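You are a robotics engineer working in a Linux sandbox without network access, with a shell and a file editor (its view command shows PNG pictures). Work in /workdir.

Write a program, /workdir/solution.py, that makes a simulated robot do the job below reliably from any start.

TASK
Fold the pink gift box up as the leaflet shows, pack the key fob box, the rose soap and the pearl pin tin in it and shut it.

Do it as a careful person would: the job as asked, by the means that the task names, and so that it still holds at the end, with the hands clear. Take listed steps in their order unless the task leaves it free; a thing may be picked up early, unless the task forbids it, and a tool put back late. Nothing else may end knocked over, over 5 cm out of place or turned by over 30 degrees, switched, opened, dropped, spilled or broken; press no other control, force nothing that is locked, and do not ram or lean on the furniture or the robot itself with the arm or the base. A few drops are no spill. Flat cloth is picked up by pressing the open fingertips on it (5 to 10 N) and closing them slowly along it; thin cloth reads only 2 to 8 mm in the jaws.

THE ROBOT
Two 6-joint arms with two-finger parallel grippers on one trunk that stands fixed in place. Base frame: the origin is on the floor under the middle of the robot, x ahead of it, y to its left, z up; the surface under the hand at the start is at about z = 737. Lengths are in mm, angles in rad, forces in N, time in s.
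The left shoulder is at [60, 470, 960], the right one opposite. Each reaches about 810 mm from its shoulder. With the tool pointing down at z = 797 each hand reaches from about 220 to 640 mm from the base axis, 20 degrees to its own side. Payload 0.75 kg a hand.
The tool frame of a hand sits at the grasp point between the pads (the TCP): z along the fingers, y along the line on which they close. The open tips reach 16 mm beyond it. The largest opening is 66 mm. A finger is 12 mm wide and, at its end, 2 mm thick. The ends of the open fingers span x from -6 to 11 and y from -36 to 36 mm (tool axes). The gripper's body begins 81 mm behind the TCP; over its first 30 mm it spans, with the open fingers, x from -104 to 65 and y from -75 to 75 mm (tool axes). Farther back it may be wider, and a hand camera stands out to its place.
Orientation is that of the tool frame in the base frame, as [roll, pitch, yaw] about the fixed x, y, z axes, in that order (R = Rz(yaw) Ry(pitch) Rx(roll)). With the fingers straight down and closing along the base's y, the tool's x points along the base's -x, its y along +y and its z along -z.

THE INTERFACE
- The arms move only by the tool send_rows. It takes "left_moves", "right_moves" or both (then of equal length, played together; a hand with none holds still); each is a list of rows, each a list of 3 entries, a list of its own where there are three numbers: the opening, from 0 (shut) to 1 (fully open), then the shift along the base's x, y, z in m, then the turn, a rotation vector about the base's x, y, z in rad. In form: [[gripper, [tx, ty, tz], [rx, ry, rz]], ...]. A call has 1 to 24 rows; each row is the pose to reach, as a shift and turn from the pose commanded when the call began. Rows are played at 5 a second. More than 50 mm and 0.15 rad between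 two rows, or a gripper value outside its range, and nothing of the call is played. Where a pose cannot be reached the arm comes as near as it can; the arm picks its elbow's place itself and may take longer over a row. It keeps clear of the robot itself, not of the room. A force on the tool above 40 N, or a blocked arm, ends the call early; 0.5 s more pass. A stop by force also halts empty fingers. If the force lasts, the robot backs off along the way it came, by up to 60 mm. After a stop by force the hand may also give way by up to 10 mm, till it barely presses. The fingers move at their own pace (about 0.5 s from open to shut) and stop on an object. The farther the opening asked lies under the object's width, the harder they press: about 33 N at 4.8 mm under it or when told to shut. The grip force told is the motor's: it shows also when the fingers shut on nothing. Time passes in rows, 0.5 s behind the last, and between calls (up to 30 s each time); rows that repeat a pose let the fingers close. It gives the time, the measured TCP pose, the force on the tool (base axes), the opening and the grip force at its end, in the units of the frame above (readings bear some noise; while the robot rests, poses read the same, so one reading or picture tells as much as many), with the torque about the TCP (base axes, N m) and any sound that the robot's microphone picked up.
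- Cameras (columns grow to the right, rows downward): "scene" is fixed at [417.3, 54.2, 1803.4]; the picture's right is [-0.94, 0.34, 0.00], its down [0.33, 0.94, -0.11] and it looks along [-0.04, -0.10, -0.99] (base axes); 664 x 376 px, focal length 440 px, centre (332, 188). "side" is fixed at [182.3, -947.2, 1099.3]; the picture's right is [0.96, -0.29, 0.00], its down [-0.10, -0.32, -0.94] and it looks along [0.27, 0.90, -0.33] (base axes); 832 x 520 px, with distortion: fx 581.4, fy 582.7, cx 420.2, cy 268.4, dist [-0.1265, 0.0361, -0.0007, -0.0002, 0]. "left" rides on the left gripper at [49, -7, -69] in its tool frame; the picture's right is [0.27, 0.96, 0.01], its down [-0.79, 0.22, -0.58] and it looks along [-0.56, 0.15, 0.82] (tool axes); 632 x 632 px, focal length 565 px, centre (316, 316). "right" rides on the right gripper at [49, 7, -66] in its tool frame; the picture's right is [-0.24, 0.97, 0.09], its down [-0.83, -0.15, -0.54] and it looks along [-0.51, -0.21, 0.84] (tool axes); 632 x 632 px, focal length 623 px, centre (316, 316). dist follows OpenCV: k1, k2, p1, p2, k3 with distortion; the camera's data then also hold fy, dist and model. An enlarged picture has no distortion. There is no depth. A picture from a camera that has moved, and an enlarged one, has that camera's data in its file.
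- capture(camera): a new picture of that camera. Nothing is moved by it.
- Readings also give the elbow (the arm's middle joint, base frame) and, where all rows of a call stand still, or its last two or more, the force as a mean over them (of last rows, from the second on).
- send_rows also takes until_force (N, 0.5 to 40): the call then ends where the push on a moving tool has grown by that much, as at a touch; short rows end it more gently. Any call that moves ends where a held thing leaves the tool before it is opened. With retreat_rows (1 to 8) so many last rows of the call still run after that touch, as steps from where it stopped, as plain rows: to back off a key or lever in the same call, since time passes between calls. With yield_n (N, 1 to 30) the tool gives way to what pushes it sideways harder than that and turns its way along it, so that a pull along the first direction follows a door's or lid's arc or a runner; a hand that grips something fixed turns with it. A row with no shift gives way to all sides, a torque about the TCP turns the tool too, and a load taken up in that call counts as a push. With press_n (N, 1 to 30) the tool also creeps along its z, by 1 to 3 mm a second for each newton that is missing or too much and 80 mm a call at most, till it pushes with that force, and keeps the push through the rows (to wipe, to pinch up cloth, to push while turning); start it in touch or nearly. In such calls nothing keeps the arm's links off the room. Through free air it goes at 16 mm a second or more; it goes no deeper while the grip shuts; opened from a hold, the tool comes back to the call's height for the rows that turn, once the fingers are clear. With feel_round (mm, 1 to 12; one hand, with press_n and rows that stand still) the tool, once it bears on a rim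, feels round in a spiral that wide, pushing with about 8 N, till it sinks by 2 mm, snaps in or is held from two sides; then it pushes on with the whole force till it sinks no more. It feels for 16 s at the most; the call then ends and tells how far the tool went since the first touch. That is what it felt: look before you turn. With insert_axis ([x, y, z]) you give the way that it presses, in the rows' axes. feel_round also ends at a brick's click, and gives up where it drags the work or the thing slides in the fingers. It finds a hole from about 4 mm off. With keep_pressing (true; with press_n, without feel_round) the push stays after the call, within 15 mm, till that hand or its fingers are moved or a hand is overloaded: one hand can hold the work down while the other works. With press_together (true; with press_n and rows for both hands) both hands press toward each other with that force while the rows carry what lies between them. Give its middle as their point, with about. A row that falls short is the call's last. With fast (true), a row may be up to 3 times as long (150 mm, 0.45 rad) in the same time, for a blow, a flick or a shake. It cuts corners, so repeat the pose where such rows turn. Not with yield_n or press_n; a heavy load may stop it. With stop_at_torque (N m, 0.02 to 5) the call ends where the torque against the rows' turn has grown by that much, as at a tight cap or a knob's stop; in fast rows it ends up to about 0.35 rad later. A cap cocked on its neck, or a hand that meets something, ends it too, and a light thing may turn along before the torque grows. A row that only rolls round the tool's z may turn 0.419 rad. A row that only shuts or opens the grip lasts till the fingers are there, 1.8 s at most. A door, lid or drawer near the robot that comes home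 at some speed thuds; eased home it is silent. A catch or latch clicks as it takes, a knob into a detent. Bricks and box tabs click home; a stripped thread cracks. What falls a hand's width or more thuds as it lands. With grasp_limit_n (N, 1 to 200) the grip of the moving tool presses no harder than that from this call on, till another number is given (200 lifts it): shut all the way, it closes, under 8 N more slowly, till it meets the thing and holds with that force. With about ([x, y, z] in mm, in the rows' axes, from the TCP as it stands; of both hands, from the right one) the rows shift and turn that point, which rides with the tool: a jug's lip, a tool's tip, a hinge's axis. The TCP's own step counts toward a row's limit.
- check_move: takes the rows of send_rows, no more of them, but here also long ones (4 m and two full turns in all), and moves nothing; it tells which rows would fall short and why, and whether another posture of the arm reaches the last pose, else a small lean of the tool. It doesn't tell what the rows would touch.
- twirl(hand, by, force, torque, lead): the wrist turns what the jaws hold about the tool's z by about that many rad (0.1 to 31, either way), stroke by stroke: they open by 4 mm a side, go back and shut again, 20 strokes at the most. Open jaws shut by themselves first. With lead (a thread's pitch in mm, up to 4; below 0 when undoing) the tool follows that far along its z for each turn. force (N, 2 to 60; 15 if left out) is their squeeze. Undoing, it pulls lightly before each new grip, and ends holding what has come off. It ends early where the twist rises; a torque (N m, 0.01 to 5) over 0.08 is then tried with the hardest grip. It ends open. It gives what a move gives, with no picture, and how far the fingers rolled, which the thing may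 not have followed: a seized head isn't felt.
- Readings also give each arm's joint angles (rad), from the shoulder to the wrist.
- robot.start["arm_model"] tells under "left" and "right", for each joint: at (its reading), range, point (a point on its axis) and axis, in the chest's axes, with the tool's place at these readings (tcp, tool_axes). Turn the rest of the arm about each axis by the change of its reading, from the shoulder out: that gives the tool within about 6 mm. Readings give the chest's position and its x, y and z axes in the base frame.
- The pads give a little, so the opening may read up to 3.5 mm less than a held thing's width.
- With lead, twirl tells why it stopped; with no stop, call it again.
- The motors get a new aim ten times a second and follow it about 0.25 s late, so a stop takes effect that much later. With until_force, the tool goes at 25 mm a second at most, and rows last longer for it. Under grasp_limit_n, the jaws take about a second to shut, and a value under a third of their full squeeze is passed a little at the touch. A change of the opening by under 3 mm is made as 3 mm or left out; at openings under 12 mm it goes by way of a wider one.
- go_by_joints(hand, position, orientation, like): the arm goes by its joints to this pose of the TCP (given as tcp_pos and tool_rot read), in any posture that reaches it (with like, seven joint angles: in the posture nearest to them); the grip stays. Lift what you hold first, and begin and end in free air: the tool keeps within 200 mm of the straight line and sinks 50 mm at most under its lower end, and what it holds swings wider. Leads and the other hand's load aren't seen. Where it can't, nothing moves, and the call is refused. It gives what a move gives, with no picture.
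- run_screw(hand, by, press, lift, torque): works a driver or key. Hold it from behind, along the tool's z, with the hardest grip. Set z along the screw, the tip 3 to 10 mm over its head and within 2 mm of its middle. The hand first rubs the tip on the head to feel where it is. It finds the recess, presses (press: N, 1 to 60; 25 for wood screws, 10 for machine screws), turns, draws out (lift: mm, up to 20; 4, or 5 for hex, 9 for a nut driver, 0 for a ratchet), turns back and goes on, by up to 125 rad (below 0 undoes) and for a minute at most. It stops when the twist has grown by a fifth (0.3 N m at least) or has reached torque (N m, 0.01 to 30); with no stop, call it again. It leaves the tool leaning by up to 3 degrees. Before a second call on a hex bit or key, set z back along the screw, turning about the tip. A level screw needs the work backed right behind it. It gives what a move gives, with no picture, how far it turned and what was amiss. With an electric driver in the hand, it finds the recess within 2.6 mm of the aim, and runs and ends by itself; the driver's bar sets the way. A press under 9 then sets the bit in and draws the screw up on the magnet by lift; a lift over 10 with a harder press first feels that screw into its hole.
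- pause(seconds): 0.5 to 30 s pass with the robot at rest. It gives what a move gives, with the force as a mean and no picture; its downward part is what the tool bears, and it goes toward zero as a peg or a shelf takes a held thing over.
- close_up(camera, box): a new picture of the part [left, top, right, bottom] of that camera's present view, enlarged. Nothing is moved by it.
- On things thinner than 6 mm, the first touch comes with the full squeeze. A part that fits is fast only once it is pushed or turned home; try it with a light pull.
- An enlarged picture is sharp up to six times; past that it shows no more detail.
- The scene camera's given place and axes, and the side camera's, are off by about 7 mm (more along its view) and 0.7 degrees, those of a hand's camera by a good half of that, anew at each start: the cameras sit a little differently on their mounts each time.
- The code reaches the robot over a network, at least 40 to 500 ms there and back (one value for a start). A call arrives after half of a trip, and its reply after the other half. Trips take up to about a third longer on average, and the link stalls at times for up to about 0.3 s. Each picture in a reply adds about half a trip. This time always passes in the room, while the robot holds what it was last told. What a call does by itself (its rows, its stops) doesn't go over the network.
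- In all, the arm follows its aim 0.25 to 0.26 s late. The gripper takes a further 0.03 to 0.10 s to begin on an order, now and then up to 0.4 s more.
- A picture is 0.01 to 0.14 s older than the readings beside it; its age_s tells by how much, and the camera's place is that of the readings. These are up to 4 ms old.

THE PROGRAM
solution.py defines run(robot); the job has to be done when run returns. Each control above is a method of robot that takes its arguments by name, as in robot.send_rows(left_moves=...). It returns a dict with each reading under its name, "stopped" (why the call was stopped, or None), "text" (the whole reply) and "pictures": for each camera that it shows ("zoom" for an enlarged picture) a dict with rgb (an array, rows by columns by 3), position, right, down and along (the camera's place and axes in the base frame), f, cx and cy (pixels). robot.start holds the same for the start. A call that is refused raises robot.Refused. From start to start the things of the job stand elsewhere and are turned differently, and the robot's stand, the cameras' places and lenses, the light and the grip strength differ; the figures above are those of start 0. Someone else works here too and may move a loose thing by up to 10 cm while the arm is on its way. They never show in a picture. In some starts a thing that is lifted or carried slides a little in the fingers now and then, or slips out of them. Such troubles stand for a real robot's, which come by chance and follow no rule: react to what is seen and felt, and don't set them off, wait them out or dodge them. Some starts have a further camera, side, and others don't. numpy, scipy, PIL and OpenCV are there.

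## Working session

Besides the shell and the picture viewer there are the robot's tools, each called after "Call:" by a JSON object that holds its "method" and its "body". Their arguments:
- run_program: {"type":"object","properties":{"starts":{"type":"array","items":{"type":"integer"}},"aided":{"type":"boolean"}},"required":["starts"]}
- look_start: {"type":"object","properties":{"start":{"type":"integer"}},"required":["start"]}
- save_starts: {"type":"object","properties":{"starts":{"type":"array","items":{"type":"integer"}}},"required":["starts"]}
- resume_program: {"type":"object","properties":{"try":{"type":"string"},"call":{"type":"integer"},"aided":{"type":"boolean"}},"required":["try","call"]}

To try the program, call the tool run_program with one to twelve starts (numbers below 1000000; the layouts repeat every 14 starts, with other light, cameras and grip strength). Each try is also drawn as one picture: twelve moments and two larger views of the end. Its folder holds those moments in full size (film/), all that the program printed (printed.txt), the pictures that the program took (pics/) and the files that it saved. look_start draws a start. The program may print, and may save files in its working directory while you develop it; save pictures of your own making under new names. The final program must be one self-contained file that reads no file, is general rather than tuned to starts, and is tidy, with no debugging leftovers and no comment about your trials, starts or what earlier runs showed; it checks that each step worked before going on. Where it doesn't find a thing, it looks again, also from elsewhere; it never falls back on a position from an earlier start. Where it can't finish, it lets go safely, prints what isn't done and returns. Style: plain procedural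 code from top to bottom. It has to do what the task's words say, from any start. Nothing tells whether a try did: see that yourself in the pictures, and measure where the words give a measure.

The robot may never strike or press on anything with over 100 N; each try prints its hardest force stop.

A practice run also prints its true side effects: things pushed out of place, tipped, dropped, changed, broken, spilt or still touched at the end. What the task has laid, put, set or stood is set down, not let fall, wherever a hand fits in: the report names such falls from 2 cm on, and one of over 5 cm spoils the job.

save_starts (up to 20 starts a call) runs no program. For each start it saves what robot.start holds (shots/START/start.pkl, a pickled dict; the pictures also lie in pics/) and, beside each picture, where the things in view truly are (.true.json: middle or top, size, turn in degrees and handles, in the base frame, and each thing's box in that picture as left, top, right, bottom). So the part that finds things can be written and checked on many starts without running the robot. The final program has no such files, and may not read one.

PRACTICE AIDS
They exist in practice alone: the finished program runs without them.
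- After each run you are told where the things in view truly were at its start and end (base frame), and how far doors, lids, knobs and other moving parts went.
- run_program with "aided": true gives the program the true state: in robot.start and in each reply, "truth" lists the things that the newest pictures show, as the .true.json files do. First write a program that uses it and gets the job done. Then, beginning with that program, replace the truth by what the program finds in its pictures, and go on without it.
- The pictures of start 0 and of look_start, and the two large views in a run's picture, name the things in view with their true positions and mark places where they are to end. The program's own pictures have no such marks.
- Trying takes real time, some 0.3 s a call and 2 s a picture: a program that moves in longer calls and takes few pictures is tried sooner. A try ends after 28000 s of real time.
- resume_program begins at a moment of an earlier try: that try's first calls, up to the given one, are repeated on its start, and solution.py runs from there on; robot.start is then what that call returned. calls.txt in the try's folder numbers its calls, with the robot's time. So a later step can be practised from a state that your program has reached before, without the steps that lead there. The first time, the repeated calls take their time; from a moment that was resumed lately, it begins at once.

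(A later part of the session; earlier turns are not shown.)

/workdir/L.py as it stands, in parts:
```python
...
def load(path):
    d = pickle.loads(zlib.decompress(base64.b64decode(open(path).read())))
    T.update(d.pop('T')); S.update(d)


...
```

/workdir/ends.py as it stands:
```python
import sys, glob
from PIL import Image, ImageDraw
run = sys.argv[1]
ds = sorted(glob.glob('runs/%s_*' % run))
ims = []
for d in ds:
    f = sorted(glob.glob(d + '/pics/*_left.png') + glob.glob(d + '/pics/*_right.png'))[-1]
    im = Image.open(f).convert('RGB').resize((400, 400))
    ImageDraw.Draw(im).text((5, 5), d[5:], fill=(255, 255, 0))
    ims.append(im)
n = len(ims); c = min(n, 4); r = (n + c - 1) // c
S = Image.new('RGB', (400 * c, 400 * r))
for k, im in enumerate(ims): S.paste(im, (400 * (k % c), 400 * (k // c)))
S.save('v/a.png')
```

Call:
{"method": "run_program", "body": {"starts": [812353,653217,653218,653219,653220,653221,653222,653223,653224,653225,653226,653227]}}

```text
start 812353: the program ran to its end; ended at 948 s after 494 calls; force stops 0; side effects: none; picture: runs/120_start812353/film.png
truly, at the start (base frame, mm): pink gift box middle [395.0, -35.0, 739.0], turned 170.0 degrees; key fob box middle [388.0, 256.0, 747.0], turned -134.0 degrees; pink gift box inside top [395.0, -37.0, 741.0], turned 170.0 degrees; rose soap middle [569.0, 128.0, 747.0], turned -1.0 degrees; pearl pin tin middle [581.0, 265.0, 748.0], turned -14.0 degrees; pink gift box right side middle [284.0, -17.0, 739.0], turned to -0.0 degrees (shut 90.0, open 0.0); pink gift box right back ear middle [266.0, -123.0, 739.0], turned to 0.0 degrees (shut 90.0, open 0.0); pink gift box back wall middle [377.0, -142.0, 739.0], turned to -0.0 degrees (shut 90.0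, open 0.0); pink gift box right front ear middle [302.0, 89.0, 739.0], turned to -0.0 degrees (shut 90.0, open 0.0); pink gift box right lid wing middle [259.0, -230.0, 739.0], turned to 0.0 degrees (shut 90.0, open 0.0); pink gift box front wall middle [414.0, 71.0, 739.0], turned to -0.0 degrees (shut 90.0, open 0.0); pink gift box lid middle [360.0, -244.0, 739.0], turned to 0.0 degrees (shut 90.0, open 0.0); pink gift box wall top middle [419.0, 101.0, 739.0], turned to -0.0 degrees (shut 90.0, open 0.0); pink gift box left side middle [507.0, -54.0, 739.0], turned to -0.0 degrees (shut 90.0, open 0.0); pink gift box left back ear middle [489.0, -160.0, 739.0], turned to 0.0 degrees (shut 90.0, open 0.0); pink gift box inner wall middle [423.0, 130.0, 739.0], turned to -0.0 degrees (shut 90.0, open 0.0)
truly, at the end (base frame, mm): pink gift box middle [361.0, 15.0, 739.0], turned -180.0 degrees; key fob box middle [395.0, 10.0, 750.0], turned -89.0 degrees; pink gift box inside top [361.0, 13.0, 741.0], turned -180.0 degrees; rose soap middle [329.0, 40.0, 750.0], turned 0.0 degrees; pearl pin tin middle [328.0, -19.0, 751.0], turned -44.0 degrees; grey plug middle [332.0, -579.0, 744.0], turned -7.0 degrees
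truly, parts that move: pink gift box right side turns from 90 (shut) to 0 (open) degrees: -0 at the start, -0 to 154 on the way, 89.3 at the end; pink gift box right back ear turns from 90 (shut) to 0 (open) degrees: 0 at the start, -46.5 to 152.4 on the way, 90.7 at the end; pink gift box back wall turns from 90 (shut) to 0 (open) degrees: -0 at the start, -2 to 90.5 on the way, 90 at the end; pink gift box right front ear turns from 90 (shut) to 0 (open) degrees: -0 at the start, -46.2 to 158.8 on the way, 89.6 at the end; pink gift box right lid wing turns from 90 (shut) to 0 (open) degrees: 0 at the start, -0.1 to 151.3 on the way, 88 at the end; pink gift box front wall turns from 90 (shut) to 0 (open) degrees: -0 at the start, -2.7 to 90.6 on the way, 89.6 at the end; pink gift box lid turns from 90 (shut) to 0 (open) degrees: 0 at the start, -3.3 to 90.6 on the way, 90.6 at the end; pink gift box wall top turns from 90 (shut) to 0 (open) degrees: -0 at the start, -0.1 to 80.3 on the way, 77 at the end
The box is folded, packed and shut.

start 653217: the program ran to its end; ended at 991 s after 517 calls; force stops 0; side effects: none; picture: runs/120_start653217/film.png
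truly, at the start (base frame, mm): pink gift box middle [409.0, -80.0, 735.0], turned 147.0 degrees; key fob box middle [277.0, 271.0, 743.0], turned 113.0 degrees; pink gift box inside top [409.0, -82.0, 736.0], turned 147.0 degrees; rose soap middle [412.0, 236.0, 743.0], turned -78.0 degrees; pearl pin tin middle [502.0, 215.0, 743.0], turned 73.0 degrees; pink gift box right side middle [314.0, -19.0, 735.0], turned to -0.0 degrees (shut 90.0, open 0.0); pink gift box right back ear middle [256.0, -109.0, 735.0], turned to 0.0 degrees (shut 90.0, open 0.0); pink gift box back wall middle [351.0, -171.0, 735.0], turned to -0.0 degrees (shut 90.0, open 0.0); pink gift box right front ear middle [373.0, 71.0, 735.0], turned to -0.0 degrees (shut 90.0, open 0.0); pink gift box right lid wing middle [207.0, -205.0, 735.0], turned to 0.0 degrees (shut 90.0, open 0.0); pink gift box front wall middle [468.0, 11.0, 735.0], turned to -0.0 degrees (shut 90.0, open 0.0); pink gift box lid middle [295.0, -258.0, 735.0], turned to 0.0 degrees (shut 90.0, open 0.0); pink gift box wall top middle [484.0, 36.0, 735.0], turned to -0.0 degrees (shut 90.0, open 0.0); pink gift box inner wall middle [500.0, 60.0, 735.0], turned to -0.0 degrees (shut 90.0, open 0.0); pink gift box left side middle [504.0, -142.0, 735.0], turned to -0.0 degrees (shut 90.0, open 0.0); pink gift box left back ear middle [446.0, -232.0, 735.0], turned to 0.0 degrees (shut 90.0, open 0.0)
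truly, at the end (base frame, mm): pink gift box middle [351.0, 5.0, 735.0], turned 180.0 degrees; key fob box middle [386.0, 5.0, 746.0], turned 89.0 degrees; pink gift box inside top [351.0, 4.0, 736.0], turned 180.0 degrees; rose soap middle [319.0, 30.0, 746.0], turned 0.0 degrees; pearl pin tin middle [319.0, -31.0, 746.0], turned 43.0 degrees; grey plug middle [321.0, -551.0, 739.0], turned -2.0 degrees
truly, parts that move: pink gift box right side turns from 90 (shut) to 0 (open) degrees: -0 at the start, -0 to 154.5 on the way, 89.3 at the end; pink gift box right back ear turns from 90 (shut) to 0 (open) degrees: 0 at the start, -46.7 to 155.1 on the way, 89.5 at the end; pink gift box back wall turns from 90 (shut) to 0 (open) degrees: -0 at the start, -2 to 90.5 on the way, 88.1 at the end; pink gift box right front ear turns from 90 (shut) to 0 (open) degrees: -0 at the start, -47.1 to 156.7 on the way, 89.6 at the end; pink gift box right lid wing turns from 90 (shut) to 0 (open) degrees: 0 at the start, 0 to 151.3 on the way, 88 at the end; pink gift box front wall turns from 90 (shut) to 0 (open) degrees: -0 at the start, -4.1 to 90.6 on the way, 89.6 at the end; pink gift box lid turns from 90 (shut) to 0 (open) degrees: 0 at the start, -7.5 to 92.1 on the way, 92.1 at the end; pink gift box wall top turns from 90 (shut) to 0 (open) degrees: -0 at the start, -0.1 to 80.2 on the way, 77.1 at the end
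The box is folded, packed and shut.

start 653218: the program ran to its end; ended at 1088 s after 524 calls; force stops 0; side effects: none; picture: runs/120_start653218/film.png
truly, at the start (base frame, mm): pink gift box middle [419.0, -78.0, 734.0], turned 160.0 degrees; key fob box middle [519.0, 208.0, 742.0], turned 58.0 degrees; pink gift box inside top [419.0, -79.0, 736.0], turned 160.0 degrees; rose soap middle [421.0, 330.0, 742.0], turned 118.0 degrees; pearl pin tin middle [294.0, 162.0, 742.0], turned 143.0 degrees; pink gift box right side middle [313.0, -40.0, 734.0], turned to -0.0 degrees (shut 90.0, open 0.0); pink gift box right back ear middle [277.0, -141.0, 734.0], turned to 0.0 degrees (shut 90.0, open 0.0); pink gift box right front ear middle [349.0, 61.0, 734.0], turned to -0.0 degrees (shut 90.0, open 0.0); pink gift box back wall middle [383.0, -180.0, 734.0], turned to -0.0 degrees (shut 90.0, open 0.0); pink gift box right lid wing middle [251.0, -246.0, 734.0], turned to 0.0 degrees (shut 90.0, open 0.0); pink gift box front wall middle [456.0, 24.0, 734.0], turned to -0.0 degrees (shut 90.0, open 0.0); pink gift box wall top middle [466.0, 52.0, 734.0], turned to -0.0 degrees (shut 90.0, open 0.0); pink gift box lid middle [349.0, -277.0, 734.0], turned to -0.0 degrees (shut 90.0, open 0.0); pink gift box inner wall middle [475.0, 80.0, 734.0], turned to -0.0 degrees (shut 90.0, open 0.0); pink gift box left side middle [526.0, -116.0, 734.0], turned to -0.0 degrees (shut 90.0, open 0.0); pink gift box left back ear middle [490.0, -217.0, 734.0], turned to 0.0 degrees (shut 90.0, open 0.0)
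truly, at the end (base frame, mm): pink gift box middle [362.0, 15.0, 734.0], turned -178.0 degrees; key fob box middle [396.0, 14.0, 745.0], turned 91.0 degrees; pink gift box inside top [362.0, 13.0, 736.0], turned -178.0 degrees; rose soap middle [332.0, 40.0, 745.0], turned -179.0 degrees; pearl pin tin middle [330.0, -27.0, 745.0], turned -156.0 degrees; grey plug middle [460.0, -582.0, 739.0], turned 5.0 degrees
truly, parts that move: pink gift box right side turns from 90 (shut) to 0 (open) degrees: -0 at the start, -0 to 149.7 on the way, 89.5 at the end; pink gift box right back ear turns from 90 (shut) to 0 (open) degrees: 0 at the start, -30.1 to 155.7 on the way, 89.6 at the end; pink gift box right front ear turns from 90 (shut) to 0 (open) degrees: -0 at the start, -33 to 158.6 on the way, 89.6 at the end; pink gift box back wall turns from 90 (shut) to 0 (open) degrees: -0 at the start, -2 to 90.5 on the way, 87.7 at the end; pink gift box right lid wing turns from 90 (shut) to 0 (open) degrees: 0 at the start, 0 to 151.7 on the way, 88 at the end; pink gift box front wall turns from 90 (shut) to 0 (open) degrees: -0 at the start, -3.7 to 90.6 on the way, 89.6 at the end; pink gift box wall top turns from 90 (shut) to 0 (open) degrees: -0 at the start, -0.1 to 80.3 on the way, 77.1 at the end; pink gift box lid turns from 90 (shut) to 0 (open) degrees: -0 at the start, -5.3 to 93.6 on the way, 93.6 at the end
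The box is folded, packed and shut.

start 653219: the program ran to its end; ended at 1073 s after 566 calls; force stops 0; side effects: none; picture: runs/120_start653219/film.png
truly, at the start (base frame, mm): pink gift box middle [326.0, -194.0, 737.0], turned 157.0 degrees; key fob box middle [377.0, 89.0, 746.0], turned 172.0 degrees; pink gift box inside top [325.0, -196.0, 738.0], turned 157.0 degrees; rose soap middle [537.0, -26.0, 745.0], turned 16.0 degrees; pearl pin tin middle [529.0, -186.0, 745.0], turned 82.0 degrees; pink gift box left back ear middle [387.0, -337.0, 737.0], turned to 0.0 degrees (shut 90.0, open 0.0); pink gift box inner wall middle [391.0, -40.0, 737.0], turned to -0.0 degrees (shut 90.0, open 0.0); box leaflet middle [521.0, -542.0, 868.0], turned -131.0 degrees; pink gift box left lid wing middle [336.0, -432.0, 737.0], turned to 0.0 degrees (shut 90.0, open 0.0); pink gift box wall top middle [380.0, -67.0, 737.0], turned to -0.0 degrees (shut 90.0, open 0.0); pink gift box right front ear middle [264.0, -51.0, 737.0], turned to -0.0 degrees (shut 90.0, open 0.0); pink gift box left side middle [430.0, -238.0, 737.0], turned to -0.0 degrees (shut 90.0, open 0.0); pink gift box front wall middle [368.0, -94.0, 737.0], turned to -0.0 degrees (shut 90.0, open 0.0); pink gift box back wall middle [283.0, -294.0, 737.0], turned to -0.0 degrees (shut 90.0, open 0.0); pink gift box lid middle [243.0, -388.0, 737.0], turned to 0.0 degrees (shut 90.0, open 0.0); pink gift box left front ear middle [472.0, -139.0, 737.0], turned to -0.0 degrees (shut 90.0, open 0.0)
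truly, at the end (base frame, mm): pink gift box middle [352.0, 9.0, 737.0], turned -180.0 degrees; key fob box middle [387.0, 9.0, 749.0], turned 90.0 degrees; pink gift box inside top [352.0, 7.0, 738.0], turned -180.0 degrees; rose soap middle [314.0, 32.0, 748.0], turned 180.0 degrees; pearl pin tin middle [321.0, -33.0, 748.0], turned 119.0 degrees; box leaflet middle [521.0, -542.0, 868.0], turned -131.0 degrees; folded pink t-shirt middle [466.0, 775.0, 766.0], turned 143.0 degrees; folded green t-shirt middle [467.0, 767.0, 745.0], turned 140.0 degrees
truly, parts that move: pink gift box left back ear turns from 90 (shut) to 0 (open) degrees: 0 at the start, -52 to 156.5 on the way, 89.5 at the end; pink gift box inner wall turns from 90 (shut) to 0 (open) degrees: -0 at the start, -0 to 132.2 on the way, 101.6 at the end; pink gift box left lid wing turns from 90 (shut) to 0 (open) degrees: 0 at the start, 0 to 152.5 on the way, 88 at the end; pink gift box wall top turns from 90 (shut) to 0 (open) degrees: -0 at the start, -0.1 to 80.9 on the way, 77.5 at the end; pink gift box right front ear turns from 90 (shut) to 0 (open) degrees: -0 at the start, -47.7 to 159.6 on the way, 89.6 at the end; pink gift box left side turns from 90 (shut) to 0 (open) degrees: -0 at the start, -0 to 156.3 on the way, 89.3 at the end; pink gift box front wall turns from 90 (shut) to 0 (open) degrees: -0 at the start, -2.6 to 90.6 on the way, 89.6 at the end; pink gift box back wall turns from 90 (shut) to 0 (open) degrees: -0 at the start, -1.9 to 90.5 on the way, 88.6 at the end
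The box is folded, packed and shut.

start 653220: the program ran to its end; ended at 1129 s after 543 calls; force stops 0; side effects: none; picture: runs/120_start653220/film.png
truly, at the start (base frame, mm): pink gift box middle [423.0, -93.0, 734.0], turned -143.0 degrees; key fob box middle [589.0, 160.0, 742.0], turned 51.0 degrees; pink gift box inside top [424.0, -95.0, 735.0], turned -143.0 degrees; rose soap middle [327.0, 167.0, 743.0], turned 11.0 degrees; pearl pin tin middle [529.0, 56.0, 741.0], turned -84.0 degrees; pink gift box right front ear middle [268.0, -75.0, 734.0], turned to -0.0 degrees (shut 90.0, open 0.0); pink gift box right side middle [332.0, -161.0, 734.0], turned to 0.0 degrees (shut 90.0, open 0.0); pink gift box left front ear middle [449.0, 60.0, 734.0], turned to -0.0 degrees (shut 90.0, open 0.0); pink gift box front wall middle [358.0, -7.0, 734.0], turned to -0.0 degrees (shut 90.0, open 0.0); pink gift box inner wall middle [323.0, 41.0, 734.0], turned to -0.0 degrees (shut 90.0, open 0.0); pink gift box wall top middle [340.0, 17.0, 734.0], turned to -0.0 degrees (shut 90.0, open 0.0); pink gift box right back ear middle [397.0, -247.0, 734.0], turned to 0.0 degrees (shut 90.0, open 0.0); pink gift box back wall middle [488.0, -180.0, 734.0], turned to -0.0 degrees (shut 90.0, open 0.0); pink gift box left side middle [514.0, -26.0, 734.0], turned to -0.0 degrees (shut 90.0, open 0.0); pink gift box left back ear middle [578.0, -112.0, 734.0], turned to 0.0 degrees (shut 90.0, open 0.0); pink gift box right lid wing middle [469.0, -327.0, 734.0], turned to 0.0 degrees (shut 90.0, open 0.0)
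truly, at the end (base frame, mm): pink gift box middle [349.0, 9.0, 734.0], turned -179.0 degrees; key fob box middle [384.0, 13.0, 745.0], turned 92.0 degrees; pink gift box inside top [349.0, 8.0, 735.0], turned -179.0 degrees; rose soap middle [315.0, 33.0, 746.0], turned 1.0 degrees; pearl pin tin middle [318.0, -30.0, 744.0], turned -133.0 degrees; grey plug middle [406.0, -715.0, 738.0], turned 0.0 degrees
truly, parts that move: pink gift box right front ear turns from 90 (shut) to 0 (open) degrees: -0 at the start, -34.1 to 157.5 on the way, 89.6 at the end; pink gift box right side turns from 90 (shut) to 0 (open) degrees: 0 at the start, 0 to 150.8 on the way, 89.4 at the end; pink gift box left front ear turns from 90 (shut) to 0 (open) degrees: -0 at the start, -61.1 to 155.4 on the way, 89.6 at the end; pink gift box front wall turns from 90 (shut) to 0 (open) degrees: -0 at the start, -3.3 to 90.6 on the way, 89.6 at the end; pink gift box inner wall turns from 90 (shut) to 0 (open) degrees: -0 at the start, -0 to 131.2 on the way, 102.4 at the end; pink gift box wall top turns from 90 (shut) to 0 (open) degrees: -0 at the start, -0.1 to 80.2 on the way, 76.6 at the end; pink gift box right back ear turns from 90 (shut) to 0 (open) degrees: 0 at the start, -33 to 154.3 on the way, 89.5 at the end; pink gift box back wall turns from 90 (shut) to 0 (open) degrees: -0 at the start, -2.6 to 90.5 on the way, 87.7 at the end
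The box is folded, packed and shut.

start 653221: the program ran to its end; ended at 1163 s after 604 calls; force stops 0; side effects: none; picture: runs/120_start653221/film.png
truly, at the start (base frame, mm): pink gift box middle [404.0, -90.0, 733.0], turned 17.0 degrees; key fob box middle [476.0, 358.0, 741.0], turned -176.0 degrees; pink gift box inside top [404.0, -88.0, 735.0], turned 17.0 degrees; rose soap middle [387.0, 352.0, 742.0], turned -89.0 degrees; pearl pin tin middle [265.0, 401.0, 741.0], turned 35.0 degrees; pink gift box back wall middle [372.0, 13.0, 733.0], turned to -0.0 degrees (shut 90.0, open 0.0); pink gift box left back ear middle [264.0, -21.0, 733.0], turned to 0.0 degrees (shut 90.0, open 0.0); pink gift box left side middle [296.0, -124.0, 733.0], turned to -0.0 degrees (shut 90.0, open 0.0); pink gift box lid flap middle [311.0, 205.0, 733.0], turned to 0.0 degrees (shut 90.0, open 0.0); pink gift box lid middle [341.0, 112.0, 733.0], turned to 0.0 degrees (shut 90.0, open 0.0); pink gift box right back ear middle [480.0, 47.0, 733.0], turned to 0.0 degrees (shut 90.0, open 0.0); pink gift box right side middle [512.0, -56.0, 733.0], turned to -0.0 degrees (shut 90.0, open 0.0); pink gift box left lid wing middle [242.0, 84.0, 733.0], turned to 0.0 degrees (shut 90.0, open 0.0); pink gift box front wall middle [437.0, -193.0, 733.0], turned to -0.0 degrees (shut 90.0, open 0.0); pink gift box left front ear middle [329.0, -226.0, 733.0], turned to -0.0 degrees (shut 90.0, open 0.0); pink gift box wall top middle [446.0, -222.0, 733.0], turned to -0.0 degrees (shut 90.0, open 0.0)
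truly, at the end (base frame, mm): pink gift box middle [353.0, 15.0, 733.0], turned -1.0 degrees; key fob box middle [382.0, 18.0, 744.0], turned 89.0 degrees; pink gift box inside top [353.0, 16.0, 735.0], turned -1.0 degrees; rose soap middle [317.0, -7.0, 745.0], turned 0.0 degrees; pearl pin tin middle [320.0, 63.0, 744.0], turned -36.0 degrees; grey plug middle [340.0, -465.0, 738.0], turned 1.0 degrees
truly, parts that move: pink gift box back wall turns from 90 (shut) to 0 (open) degrees: -0 at the start, -2 to 90.5 on the way, 89.1 at the end; pink gift box left back ear turns from 90 (shut) to 0 (open) degrees: 0 at the start, -61.7 to 153.3 on the way, 90 at the end; pink gift box left side turns from 90 (shut) to 0 (open) degrees: -0 at the start, -0 to 158.8 on the way, 89.4 at the end; pink gift box lid flap turns from 90 (shut) to 0 (open) degrees: 0 at the start, -19.9 to 114.8 on the way, 88 at the end; pink gift box lid turns from 90 (shut) to 0 (open) degrees: 0 at the start, -2.9 to 92.1 on the way, 92.1 at the end; pink gift box right back ear turns from 90 (shut) to 0 (open) degrees: 0 at the start, -76.3 to 155.5 on the way, 89.5 at the end; pink gift box right side turns from 90 (shut) to 0 (open) degrees: -0 at the start, -0 to 162.8 on the way, 89.4 at the end; pink gift box left lid wing turns from 90 (shut) to 0 (open) degrees: 0 at the start, 0 to 151.6 on the way, 88 at the end
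The box is folded, packed and shut.

start 653222: the program ran to its end; ended at 1178 s after 636 calls; force stops 0; side effects: none; picture: runs/120_start653222/film.png
truly, at the start (base frame, mm): pink gift box middle [401.0, -68.0, 739.0], turned 150.0 degrees; key fob box middle [507.0, 230.0, 747.0], turned -21.0 degrees; pink gift box inside top [400.0, -70.0, 740.0], turned 150.0 degrees; rose soap middle [295.0, 312.0, 747.0], turned 125.0 degrees; pearl pin tin middle [400.0, 308.0, 746.0], turned 67.0 degrees; pink gift box right side middle [303.0, -12.0, 739.0], turned to -0.0 degrees (shut 90.0, open 0.0); pink gift box back wall middle [347.0, -162.0, 739.0], turned to -0.0 degrees (shut 90.0, open 0.0); pink gift box right back ear middle [250.0, -105.0, 739.0], turned to 0.0 degrees (shut 90.0, open 0.0); pink gift box front wall middle [455.0, 26.0, 739.0], turned to -0.0 degrees (shut 90.0, open 0.0); pink gift box right front ear middle [357.0, 81.0, 739.0], turned to -0.0 degrees (shut 90.0, open 0.0); pink gift box left side middle [499.0, -125.0, 739.0], turned to -0.0 degrees (shut 90.0, open 0.0); pink gift box wall top middle [470.0, 51.0, 739.0], turned to -0.0 degrees (shut 90.0, open 0.0); pink gift box left back ear middle [446.0, -218.0, 739.0], turned to 0.0 degrees (shut 90.0, open 0.0); pink gift box inner wall middle [485.0, 77.0, 739.0], turned to -0.0 degrees (shut 90.0, open 0.0); pink gift box lid middle [296.0, -252.0, 739.0], turned to 0.0 degrees (shut 90.0, open 0.0); pink gift box right lid wing middle [206.0, -204.0, 739.0], turned to 0.0 degrees (shut 90.0, open 0.0)
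truly, at the end (base frame, mm): pink gift box middle [365.0, 11.0, 739.0], turned 179.0 degrees; key fob box middle [400.0, 13.0, 750.0], turned -90.0 degrees; pink gift box inside top [365.0, 10.0, 740.0], turned 179.0 degrees; rose soap middle [337.0, 37.0, 750.0], turned 179.0 degrees; pearl pin tin middle [333.0, -28.0, 749.0], turned 76.0 degrees
truly, parts that move: pink gift box right side turns from 90 (shut) to 0 (open) degrees: -0 at the start, -0 to 154.2 on the way, 89.3 at the end; pink gift box back wall turns from 90 (shut) to 0 (open) degrees: -0 at the start, -2 to 90.5 on the way, 88.5 at the end; pink gift box right back ear turns from 90 (shut) to 0 (open) degrees: 0 at the start, -45.7 to 157.2 on the way, 89.5 at the end; pink gift box front wall turns from 90 (shut) to 0 (open) degrees: -0 at the start, -3.6 to 90.6 on the way, 89.7 at the end; pink gift box right front ear turns from 90 (shut) to 0 (open) degrees: -0 at the start, -46.3 to 158.1 on the way, 89.6 at the end; pink gift box left side turns from 90 (shut) to 0 (open) degrees: -0 at the start, -0 to 161.5 on the way, 89.3 at the end; pink gift box wall top turns from 90 (shut) to 0 (open) degrees: -0 at the start, -0.1 to 80.1 on the way, 75.2 at the end; pink gift box left back ear turns from 90 (shut) to 0 (open) degrees: 0 at the start, -69.5 to 153.5 on the way, 89.7 at the end
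The box is folded, packed and shut.

start 653223: the program ran to its end; ended at 1052 s after 524 calls; force stops 0; side effects: none; picture: runs/120_start653223/film.png
truly, at the start (base frame, mm): pink gift box middle [351.0, -132.0, 734.0], turned -169.0 degrees; key fob box middle [556.0, 201.0, 742.0], turned -82.0 degrees; pink gift box inside top [352.0, -134.0, 736.0], turned -169.0 degrees; rose soap middle [275.0, 159.0, 743.0], turned -108.0 degrees; pearl pin tin middle [547.0, -18.0, 743.0], turned -163.0 degrees; pink gift box left side middle [462.0, -110.0, 734.0], turned to -0.0 degrees (shut 90.0, open 0.0); pink gift box back wall middle [372.0, -238.0, 734.0], turned to -0.0 degrees (shut 90.0, open 0.0); pink gift box front wall middle [331.0, -26.0, 734.0], turned to -0.0 degrees (shut 90.0, open 0.0); pink gift box left back ear middle [483.0, -216.0, 734.0], turned to 0.0 degrees (shut 90.0, open 0.0); pink gift box left front ear middle [442.0, -5.0, 734.0], turned to -0.0 degrees (shut 90.0, open 0.0); pink gift box wall top middle [325.0, 4.0, 734.0], turned to -0.0 degrees (shut 90.0, open 0.0); pink gift box right side middle [240.0, -153.0, 734.0], turned to -0.0 degrees (shut 90.0, open 0.0); pink gift box inner wall middle [320.0, 33.0, 734.0], turned to -0.0 degrees (shut 90.0, open 0.0); pink gift box right back ear middle [261.0, -259.0, 734.0], turned to 0.0 degrees (shut 90.0, open 0.0); pink gift box right front ear middle [220.0, -48.0, 734.0], turned to -0.0 degrees (shut 90.0, open 0.0); pink gift box lid middle [391.0, -339.0, 734.0], turned to 0.0 degrees (shut 90.0, open 0.0)
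truly, at the end (base frame, mm): pink gift box middle [361.0, 17.0, 734.0], turned -179.0 degrees; key fob box middle [392.0, 20.0, 745.0], turned -90.0 degrees; pink gift box inside top [361.0, 16.0, 736.0], turned -179.0 degrees; rose soap middle [329.0, 43.0, 746.0], turned 0.0 degrees; pearl pin tin middle [328.0, -16.0, 746.0], turned 170.0 degrees; grey plug middle [253.0, -655.0, 739.0], turned -7.0 degrees
truly, parts that move: pink gift box left side turns from 90 (shut) to 0 (open) degrees: -0 at the start, -0 to 156.9 on the way, 89.5 at the end; pink gift box back wall turns from 90 (shut) to 0 (open) degrees: -0 at the start, -1.9 to 90.5 on the way, 89.2 at the end; pink gift box front wall turns from 90 (shut) to 0 (open) degrees: -0 at the start, -2.6 to 90.6 on the way, 89.7 at the end; pink gift box left back ear turns from 90 (shut) to 0 (open) degrees: 0 at the start, -54.9 to 156.4 on the way, 89.6 at the end; pink gift box left front ear turns from 90 (shut) to 0 (open) degrees: -0 at the start, -54.7 to 157.5 on the way, 89.6 at the end; pink gift box wall top turns from 90 (shut) to 0 (open) degrees: -0 at the start, -0.1 to 79.7 on the way, 74.1 at the end; pink gift box right side turns from 90 (shut) to 0 (open) degrees: -0 at the start, -0 to 154.5 on the way, 89.5 at the end; pink gift box inner wall turns from 90 (shut) to 0 (open) degrees: -0 at the start, -0 to 134.9 on the way, 104.8 at the end
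The box is folded, packed and shut.

start 653224: the program ran to its end; ended at 1093 s after 520 calls; force stops 0; side effects: none; picture: runs/120_start653224/film.png
truly, at the start (base frame, mm): pink gift box middle [404.0, -80.0, 742.0], turned -169.0 degrees; key fob box middle [408.0, 305.0, 751.0], turned -142.0 degrees; pink gift box inside top [404.0, -82.0, 744.0], turned -169.0 degrees; rose soap middle [515.0, 251.0, 750.0], turned 94.0 degrees; pearl pin tin middle [687.0, 258.0, 750.0], turned 76.0 degrees; pink gift box right side middle [293.0, -103.0, 742.0], turned to 0.0 degrees (shut 90.0, open 0.0); pink gift box right front ear middle [272.0, 3.0, 742.0], turned to -0.0 degrees (shut 90.0, open 0.0); pink gift box front wall middle [382.0, 26.0, 742.0], turned to -0.0 degrees (shut 90.0, open 0.0); pink gift box wall top middle [377.0, 55.0, 742.0], turned to -0.0 degrees (shut 90.0, open 0.0); pink gift box right back ear middle [314.0, -208.0, 742.0], turned to 0.0 degrees (shut 90.0, open 0.0); pink gift box inner wall middle [371.0, 84.0, 742.0], turned to -0.0 degrees (shut 90.0, open 0.0); pink gift box back wall middle [425.0, -187.0, 742.0], turned to -0.0 degrees (shut 90.0, open 0.0); pink gift box left side middle [515.0, -58.0, 742.0], turned to -0.0 degrees (shut 90.0, open 0.0); pink gift box left front ear middle [493.0, 47.0, 742.0], turned to -0.0 degrees (shut 90.0, open 0.0); pink gift box right lid wing middle [346.0, -311.0, 742.0], turned to 0.0 degrees (shut 90.0, open 0.0); pink gift box left back ear middle [536.0, -164.0, 742.0], turned to 0.0 degrees (shut 90.0, open 0.0)
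truly, at the end (base frame, mm): pink gift box middle [366.0, 11.0, 742.0], turned -178.0 degrees; key fob box middle [401.0, 7.0, 754.0], turned -88.0 degrees; pink gift box inside top [366.0, 9.0, 744.0], turned -178.0 degrees; rose soap middle [335.0, 34.0, 753.0], turned -180.0 degrees; pearl pin tin middle [335.0, -24.0, 753.0], turned 7.0 degrees; grey plug middle [341.0, -560.0, 747.0], turned -7.0 degrees
truly, parts that move: pink gift box right side turns from 90 (shut) to 0 (open) degrees: 0 at the start, 0 to 153.7 on the way, 89.5 at the end; pink gift box right front ear turns from 90 (shut) to 0 (open) degrees: -0 at the start, -43.7 to 156.6 on the way, 89.6 at the end; pink gift box front wall turns from 90 (shut) to 0 (open) degrees: -0 at the start, -2.7 to 91.1 on the way, 89.7 at the end; pink gift box wall top turns from 90 (shut) to 0 (open) degrees: -0 at the start, -0.1 to 80.2 on the way, 75.9 at the end; pink gift box right back ear turns from 90 (shut) to 0 (open) degrees: 0 at the start, -44 to 157.5 on the way, 89.5 at the end; pink gift box inner wall turns from 90 (shut) to 0 (open) degrees: -0 at the start, -0 to 123.5 on the way, 103.1 at the end; pink gift box back wall turns from 90 (shut) to 0 (open) degrees: -0 at the start, -1.9 to 90.5 on the way, 88 at the end; pink gift box left side turns from 90 (shut) to 0 (open) degrees: -0 at the start, -0 to 159.8 on the way, 89.5 at the end
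Could not lock the front wall: the inner wall does not go down between the sides
The box is folded, packed and shut.

start 653225: the program ran to its end; ended at 1024 s after 514 calls; force stops 0; side effects: none; picture: runs/120_start653225/film.png
truly, at the start (base frame, mm): pink gift box middle [465.0, -59.0, 737.0], turned -176.0 degrees; key fob box middle [577.0, 200.0, 745.0], turned 102.0 degrees; pink gift box inside top [466.0, -60.0, 738.0], turned -176.0 degrees; rose soap middle [476.0, 221.0, 745.0], turned 178.0 degrees; pearl pin tin middle [267.0, 47.0, 745.0], turned -42.0 degrees; pink gift box right side middle [353.0, -66.0, 737.0], turned to -0.0 degrees (shut 90.0, open 0.0); pink gift box right back ear middle [359.0, -173.0, 737.0], turned to 0.0 degrees (shut 90.0, open 0.0); pink gift box right front ear middle [346.0, 42.0, 737.0], turned to -0.0 degrees (shut 90.0, open 0.0); pink gift box back wall middle [472.0, -167.0, 737.0], turned to -0.0 degrees (shut 90.0, open 0.0); pink gift box front wall middle [459.0, 49.0, 737.0], turned to -0.0 degrees (shut 90.0, open 0.0); pink gift box right lid wing middle [376.0, -279.0, 737.0], turned to 0.0 degrees (shut 90.0, open 0.0); pink gift box wall top middle [457.0, 79.0, 737.0], turned to -0.0 degrees (shut 90.0, open 0.0); pink gift box inner wall middle [455.0, 109.0, 737.0], turned to -0.0 degrees (shut 90.0, open 0.0); pink gift box lid middle [479.0, -270.0, 737.0], turned to 0.0 degrees (shut 90.0, open 0.0); pink gift box left side middle [578.0, -52.0, 737.0], turned to -0.0 degrees (shut 90.0, open 0.0); pink gift box left back ear middle [585.0, -159.0, 737.0], turned to 0.0 degrees (shut 90.0, open 0.0)
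truly, at the end (base frame, mm): pink gift box middle [353.0, 15.0, 737.0], turned -179.0 degrees; key fob box middle [386.0, 21.0, 748.0], turned 92.0 degrees; pink gift box inside top [353.0, 14.0, 738.0], turned -179.0 degrees; rose soap middle [325.0, 37.0, 748.0], turned -179.0 degrees; pearl pin tin middle [322.0, -32.0, 748.0], turned -2.0 degrees; grey plug middle [384.0, -682.0, 741.0], turned 6.0 degrees
truly, parts that move: pink gift box right side turns from 90 (shut) to 0 (open) degrees: -0 at the start, -0 to 151.2 on the way, 89.4 at the end; pink gift box right back ear turns from 90 (shut) to 0 (open) degrees: 0 at the start, -34 to 154.5 on the way, 89.7 at the end; pink gift box right front ear turns from 90 (shut) to 0 (open) degrees: -0 at the start, -36.1 to 153.6 on the way, 89.6 at the end; pink gift box back wall turns from 90 (shut) to 0 (open) degrees: -0 at the start, -1.9 to 90.5 on the way, 87.7 at the end; pink gift box front wall turns from 90 (shut) to 0 (open) degrees: -0 at the start, -1.8 to 90.6 on the way, 89.6 at the end; pink gift box right lid wing turns from 90 (shut) to 0 (open) degrees: 0 at the start, -0.1 to 152.8 on the way, 88.1 at the end; pink gift box wall top turns from 90 (shut) to 0 (open) degrees: -0 at the start, -0.1 to 80.2 on the way, 76.2 at the end; pink gift box inner wall turns from 90 (shut) to 0 (open) degrees: -0 at the start, -0 to 133.2 on the way, 102.8 at the end
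The box is folded, packed and shut.

start 653226: the program ran to its end; ended at 1053 s after 529 calls; force stops 0; side effects: none; picture: runs/120_start653226/film.png
truly, at the start (base frame, mm): pink gift box middle [371.0, -136.0, 738.0], turned 165.0 degrees; key fob box middle [333.0, 129.0, 747.0], turned -150.0 degrees; pink gift box inside top [371.0, -138.0, 740.0], turned 165.0 degrees; rose soap middle [409.0, 252.0, 747.0], turned 127.0 degrees; pearl pin tin middle [434.0, 153.0, 746.0], turned -42.0 degrees; pink gift box left side middle [480.0, -166.0, 738.0], turned to -0.0 degrees (shut 90.0, open 0.0); pink gift box front wall middle [399.0, -32.0, 738.0], turned to -0.0 degrees (shut 90.0, open 0.0); pink gift box back wall middle [343.0, -241.0, 738.0], turned to -0.0 degrees (shut 90.0, open 0.0); pink gift box wall top middle [407.0, -3.0, 738.0], turned to -0.0 degrees (shut 90.0, open 0.0); pink gift box left front ear middle [508.0, -62.0, 738.0], turned to -0.0 degrees (shut 90.0, open 0.0); pink gift box right side middle [262.0, -106.0, 738.0], turned to -0.0 degrees (shut 90.0, open 0.0); pink gift box left back ear middle [452.0, -269.0, 738.0], turned to 0.0 degrees (shut 90.0, open 0.0); pink gift box inner wall middle [415.0, 26.0, 738.0], turned to -0.0 degrees (shut 90.0, open 0.0); pink gift box right front ear middle [290.0, -3.0, 738.0], turned to -0.0 degrees (shut 90.0, open 0.0); pink gift box right back ear middle [234.0, -210.0, 738.0], turned to 0.0 degrees (shut 90.0, open 0.0); pink gift box lid middle [316.0, -340.0, 738.0], turned to 0.0 degrees (shut 90.0, open 0.0)
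truly, at the end (base frame, mm): pink gift box middle [349.0, 17.0, 738.0], turned -177.0 degrees; key fob box middle [383.0, 18.0, 750.0], turned 93.0 degrees; pink gift box inside top [349.0, 15.0, 740.0], turned -177.0 degrees; rose soap middle [316.0, 39.0, 750.0], turned -177.0 degrees; pearl pin tin middle [318.0, -19.0, 749.0], turned -60.0 degrees; grey plug middle [363.0, -670.0, 743.0], turned -1.0 degrees
truly, parts that move: pink gift box left side turns from 90 (shut) to 0 (open) degrees: -0 at the start, -0 to 155.6 on the way, 89.3 at the end; pink gift box front wall turns from 90 (shut) to 0 (open) degrees: -0 at the start, -5.5 to 90.6 on the way, 89.6 at the end; pink gift box back wall turns from 90 (shut) to 0 (open) degrees: -0 at the start, -2.9 to 90.5 on the way, 89.3 at the end; pink gift box wall top turns from 90 (shut) to 0 (open) degrees: -0 at the start, -0.1 to 80.3 on the way, 77.4 at the end; pink gift box left front ear turns from 90 (shut) to 0 (open) degrees: -0 at the start, -49.6 to 155.3 on the way, 89.6 at the end; pink gift box right side turns from 90 (shut) to 0 (open) degrees: -0 at the start, -0 to 156.3 on the way, 89.3 at the end; pink gift box left back ear turns from 90 (shut) to 0 (open) degrees: 0 at the start, -49.9 to 156.3 on the way, 89.6 at the end; pink gift box inner wall turns from 90 (shut) to 0 (open) degrees: -0 at the start, -0 to 131.5 on the way, 101.6 at the end
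The box is folded, packed and shut.

start 653227: the program ran to its end; ended at 1068 s after 541 calls; force stops 0; side effects: none; picture: runs/120_start653227/film.png
truly, at the start (base frame, mm): pink gift box middle [478.0, -113.0, 735.0], turned 180.0 degrees; key fob box middle [354.0, 151.0, 743.0], turned 136.0 degrees; pink gift box inside top [478.0, -115.0, 737.0], turned 180.0 degrees; rose soap middle [444.0, 217.0, 743.0], turned -172.0 degrees; pearl pin tin middle [528.0, 192.0, 744.0], turned 138.0 degrees; pink gift box right side middle [365.0, -113.0, 735.0], turned to -0.0 degrees (shut 90.0, open 0.0); pink gift box right front ear middle [365.0, -5.0, 735.0], turned to -0.0 degrees (shut 90.0, open 0.0); pink gift box right back ear middle [364.0, -220.0, 735.0], turned to 0.0 degrees (shut 90.0, open 0.0); pink gift box inner wall middle [478.0, 55.0, 735.0], turned to -0.0 degrees (shut 90.0, open 0.0); pink gift box wall top middle [478.0, 25.0, 735.0], turned to -0.0 degrees (shut 90.0, open 0.0); pink gift box front wall middle [478.0, -5.0, 735.0], turned to -0.0 degrees (shut 90.0, open 0.0); pink gift box back wall middle [477.0, -221.0, 735.0], turned to -0.0 degrees (shut 90.0, open 0.0); pink gift box right lid wing middle [375.0, -327.0, 735.0], turned to 0.0 degrees (shut 90.0, open 0.0); pink gift box lid middle [477.0, -324.0, 735.0], turned to 0.0 degrees (shut 90.0, open 0.0)
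truly, at the end (base frame, mm): pink gift box middle [359.0, 16.0, 735.0], turned 179.0 degrees; key fob box middle [391.0, 11.0, 746.0], turned -91.0 degrees; pink gift box inside top [359.0, 14.0, 737.0], turned 179.0 degrees; rose soap middle [325.0, 42.0, 746.0], turned 178.0 degrees; pearl pin tin middle [325.0, -17.0, 747.0], turned 106.0 degrees; grey plug middle [445.0, -679.0, 740.0], turned 4.0 degrees
truly, parts that move: pink gift box right side turns from 90 (shut) to 0 (open) degrees: -0 at the start, -0 to 159.3 on the way, 89.4 at the end; pink gift box right front ear turns from 90 (shut) to 0 (open) degrees: -0 at the start, -62.3 to 158.9 on the way, 89.6 at the end; pink gift box right back ear turns from 90 (shut) to 0 (open) degrees: 0 at the start, -62.5 to 156.7 on the way, 89.5 at the end; pink gift box inner wall turns from 90 (shut) to 0 (open) degrees: -0 at the start, -0 to 131.8 on the way, 104.7 at the end; pink gift box wall top turns from 90 (shut) to 0 (open) degrees: -0 at the start, -0.1 to 80.6 on the way, 74.3 at the end; pink gift box front wall turns from 90 (shut) to 0 (open) degrees: -0 at the start, -3.9 to 90.6 on the way, 89.7 at the end; pink gift box back wall turns from 90 (shut) to 0 (open) degrees: -0 at the start, -1.9 to 90.5 on the way, 87.7 at the end; pink gift box right lid wing turns from 90 (shut) to 0 (open) degrees: 0 at the start, -0.2 to 150.4 on the way, 88 at the end
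The box is folded, packed and shut.
```

```bash
cd /workdir && cp solution.py final_120.py && cp -r src src_bak_120 && cmp solution.py runs/120_start653227/solution.py && echo same; python3 ends.py 120; python3 - <<'E'
import cv2,glob,json,numpy as np
ims=[]
for d in sorted(glob.glob('runs/120_*')):
    fs=sorted(glob.glob(d+'/pics/*.png'))
    hands=[i for i,f in enumerate(fs) if f.endswith(('left.png','right.png'))]
    last=hands[-1]
    # zooms between the last pick and the last hand picture
    k=[i for i in hands if int(fs[last].split('/')[-1][:3])-int(fs[i].split('/')[-1][:3])>35][-1]
    z=[f for f in fs[k:last] if 'zoom' in f]
    f=z[3] if len(z)>3 else z[-1]
    c=json.load(open(f[:-4]+'.json')); im=cv2.imread(f)
    A=np.array([c['right'],c['down'],c['along']]).T
    g=np.dstack([*np.meshgrid(np.linspace(356+140,356-140,380),np.linspace(14+140,14-140,380),indexing='ij'),np.full((380,380),770.)])
    p=(g-c['position'])@A; uv=(p[...,:2]/p[...,2:]*c['f']+[c['cx'],c['cy']]).astype(np.float32)
    o=cv2.remap(im,uv[...,0],uv[...,1],cv2.INTER_LINEAR); cv2.putText(o,d[-6:],(5,16),0,0.5,(0,255,255),1); ims.append(o)
cv2.imwrite('v/b.png',np.vstack([np.hstack(ims[i:i+4]) for i in range(0,12,4)]))
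E
```

```text
same
```

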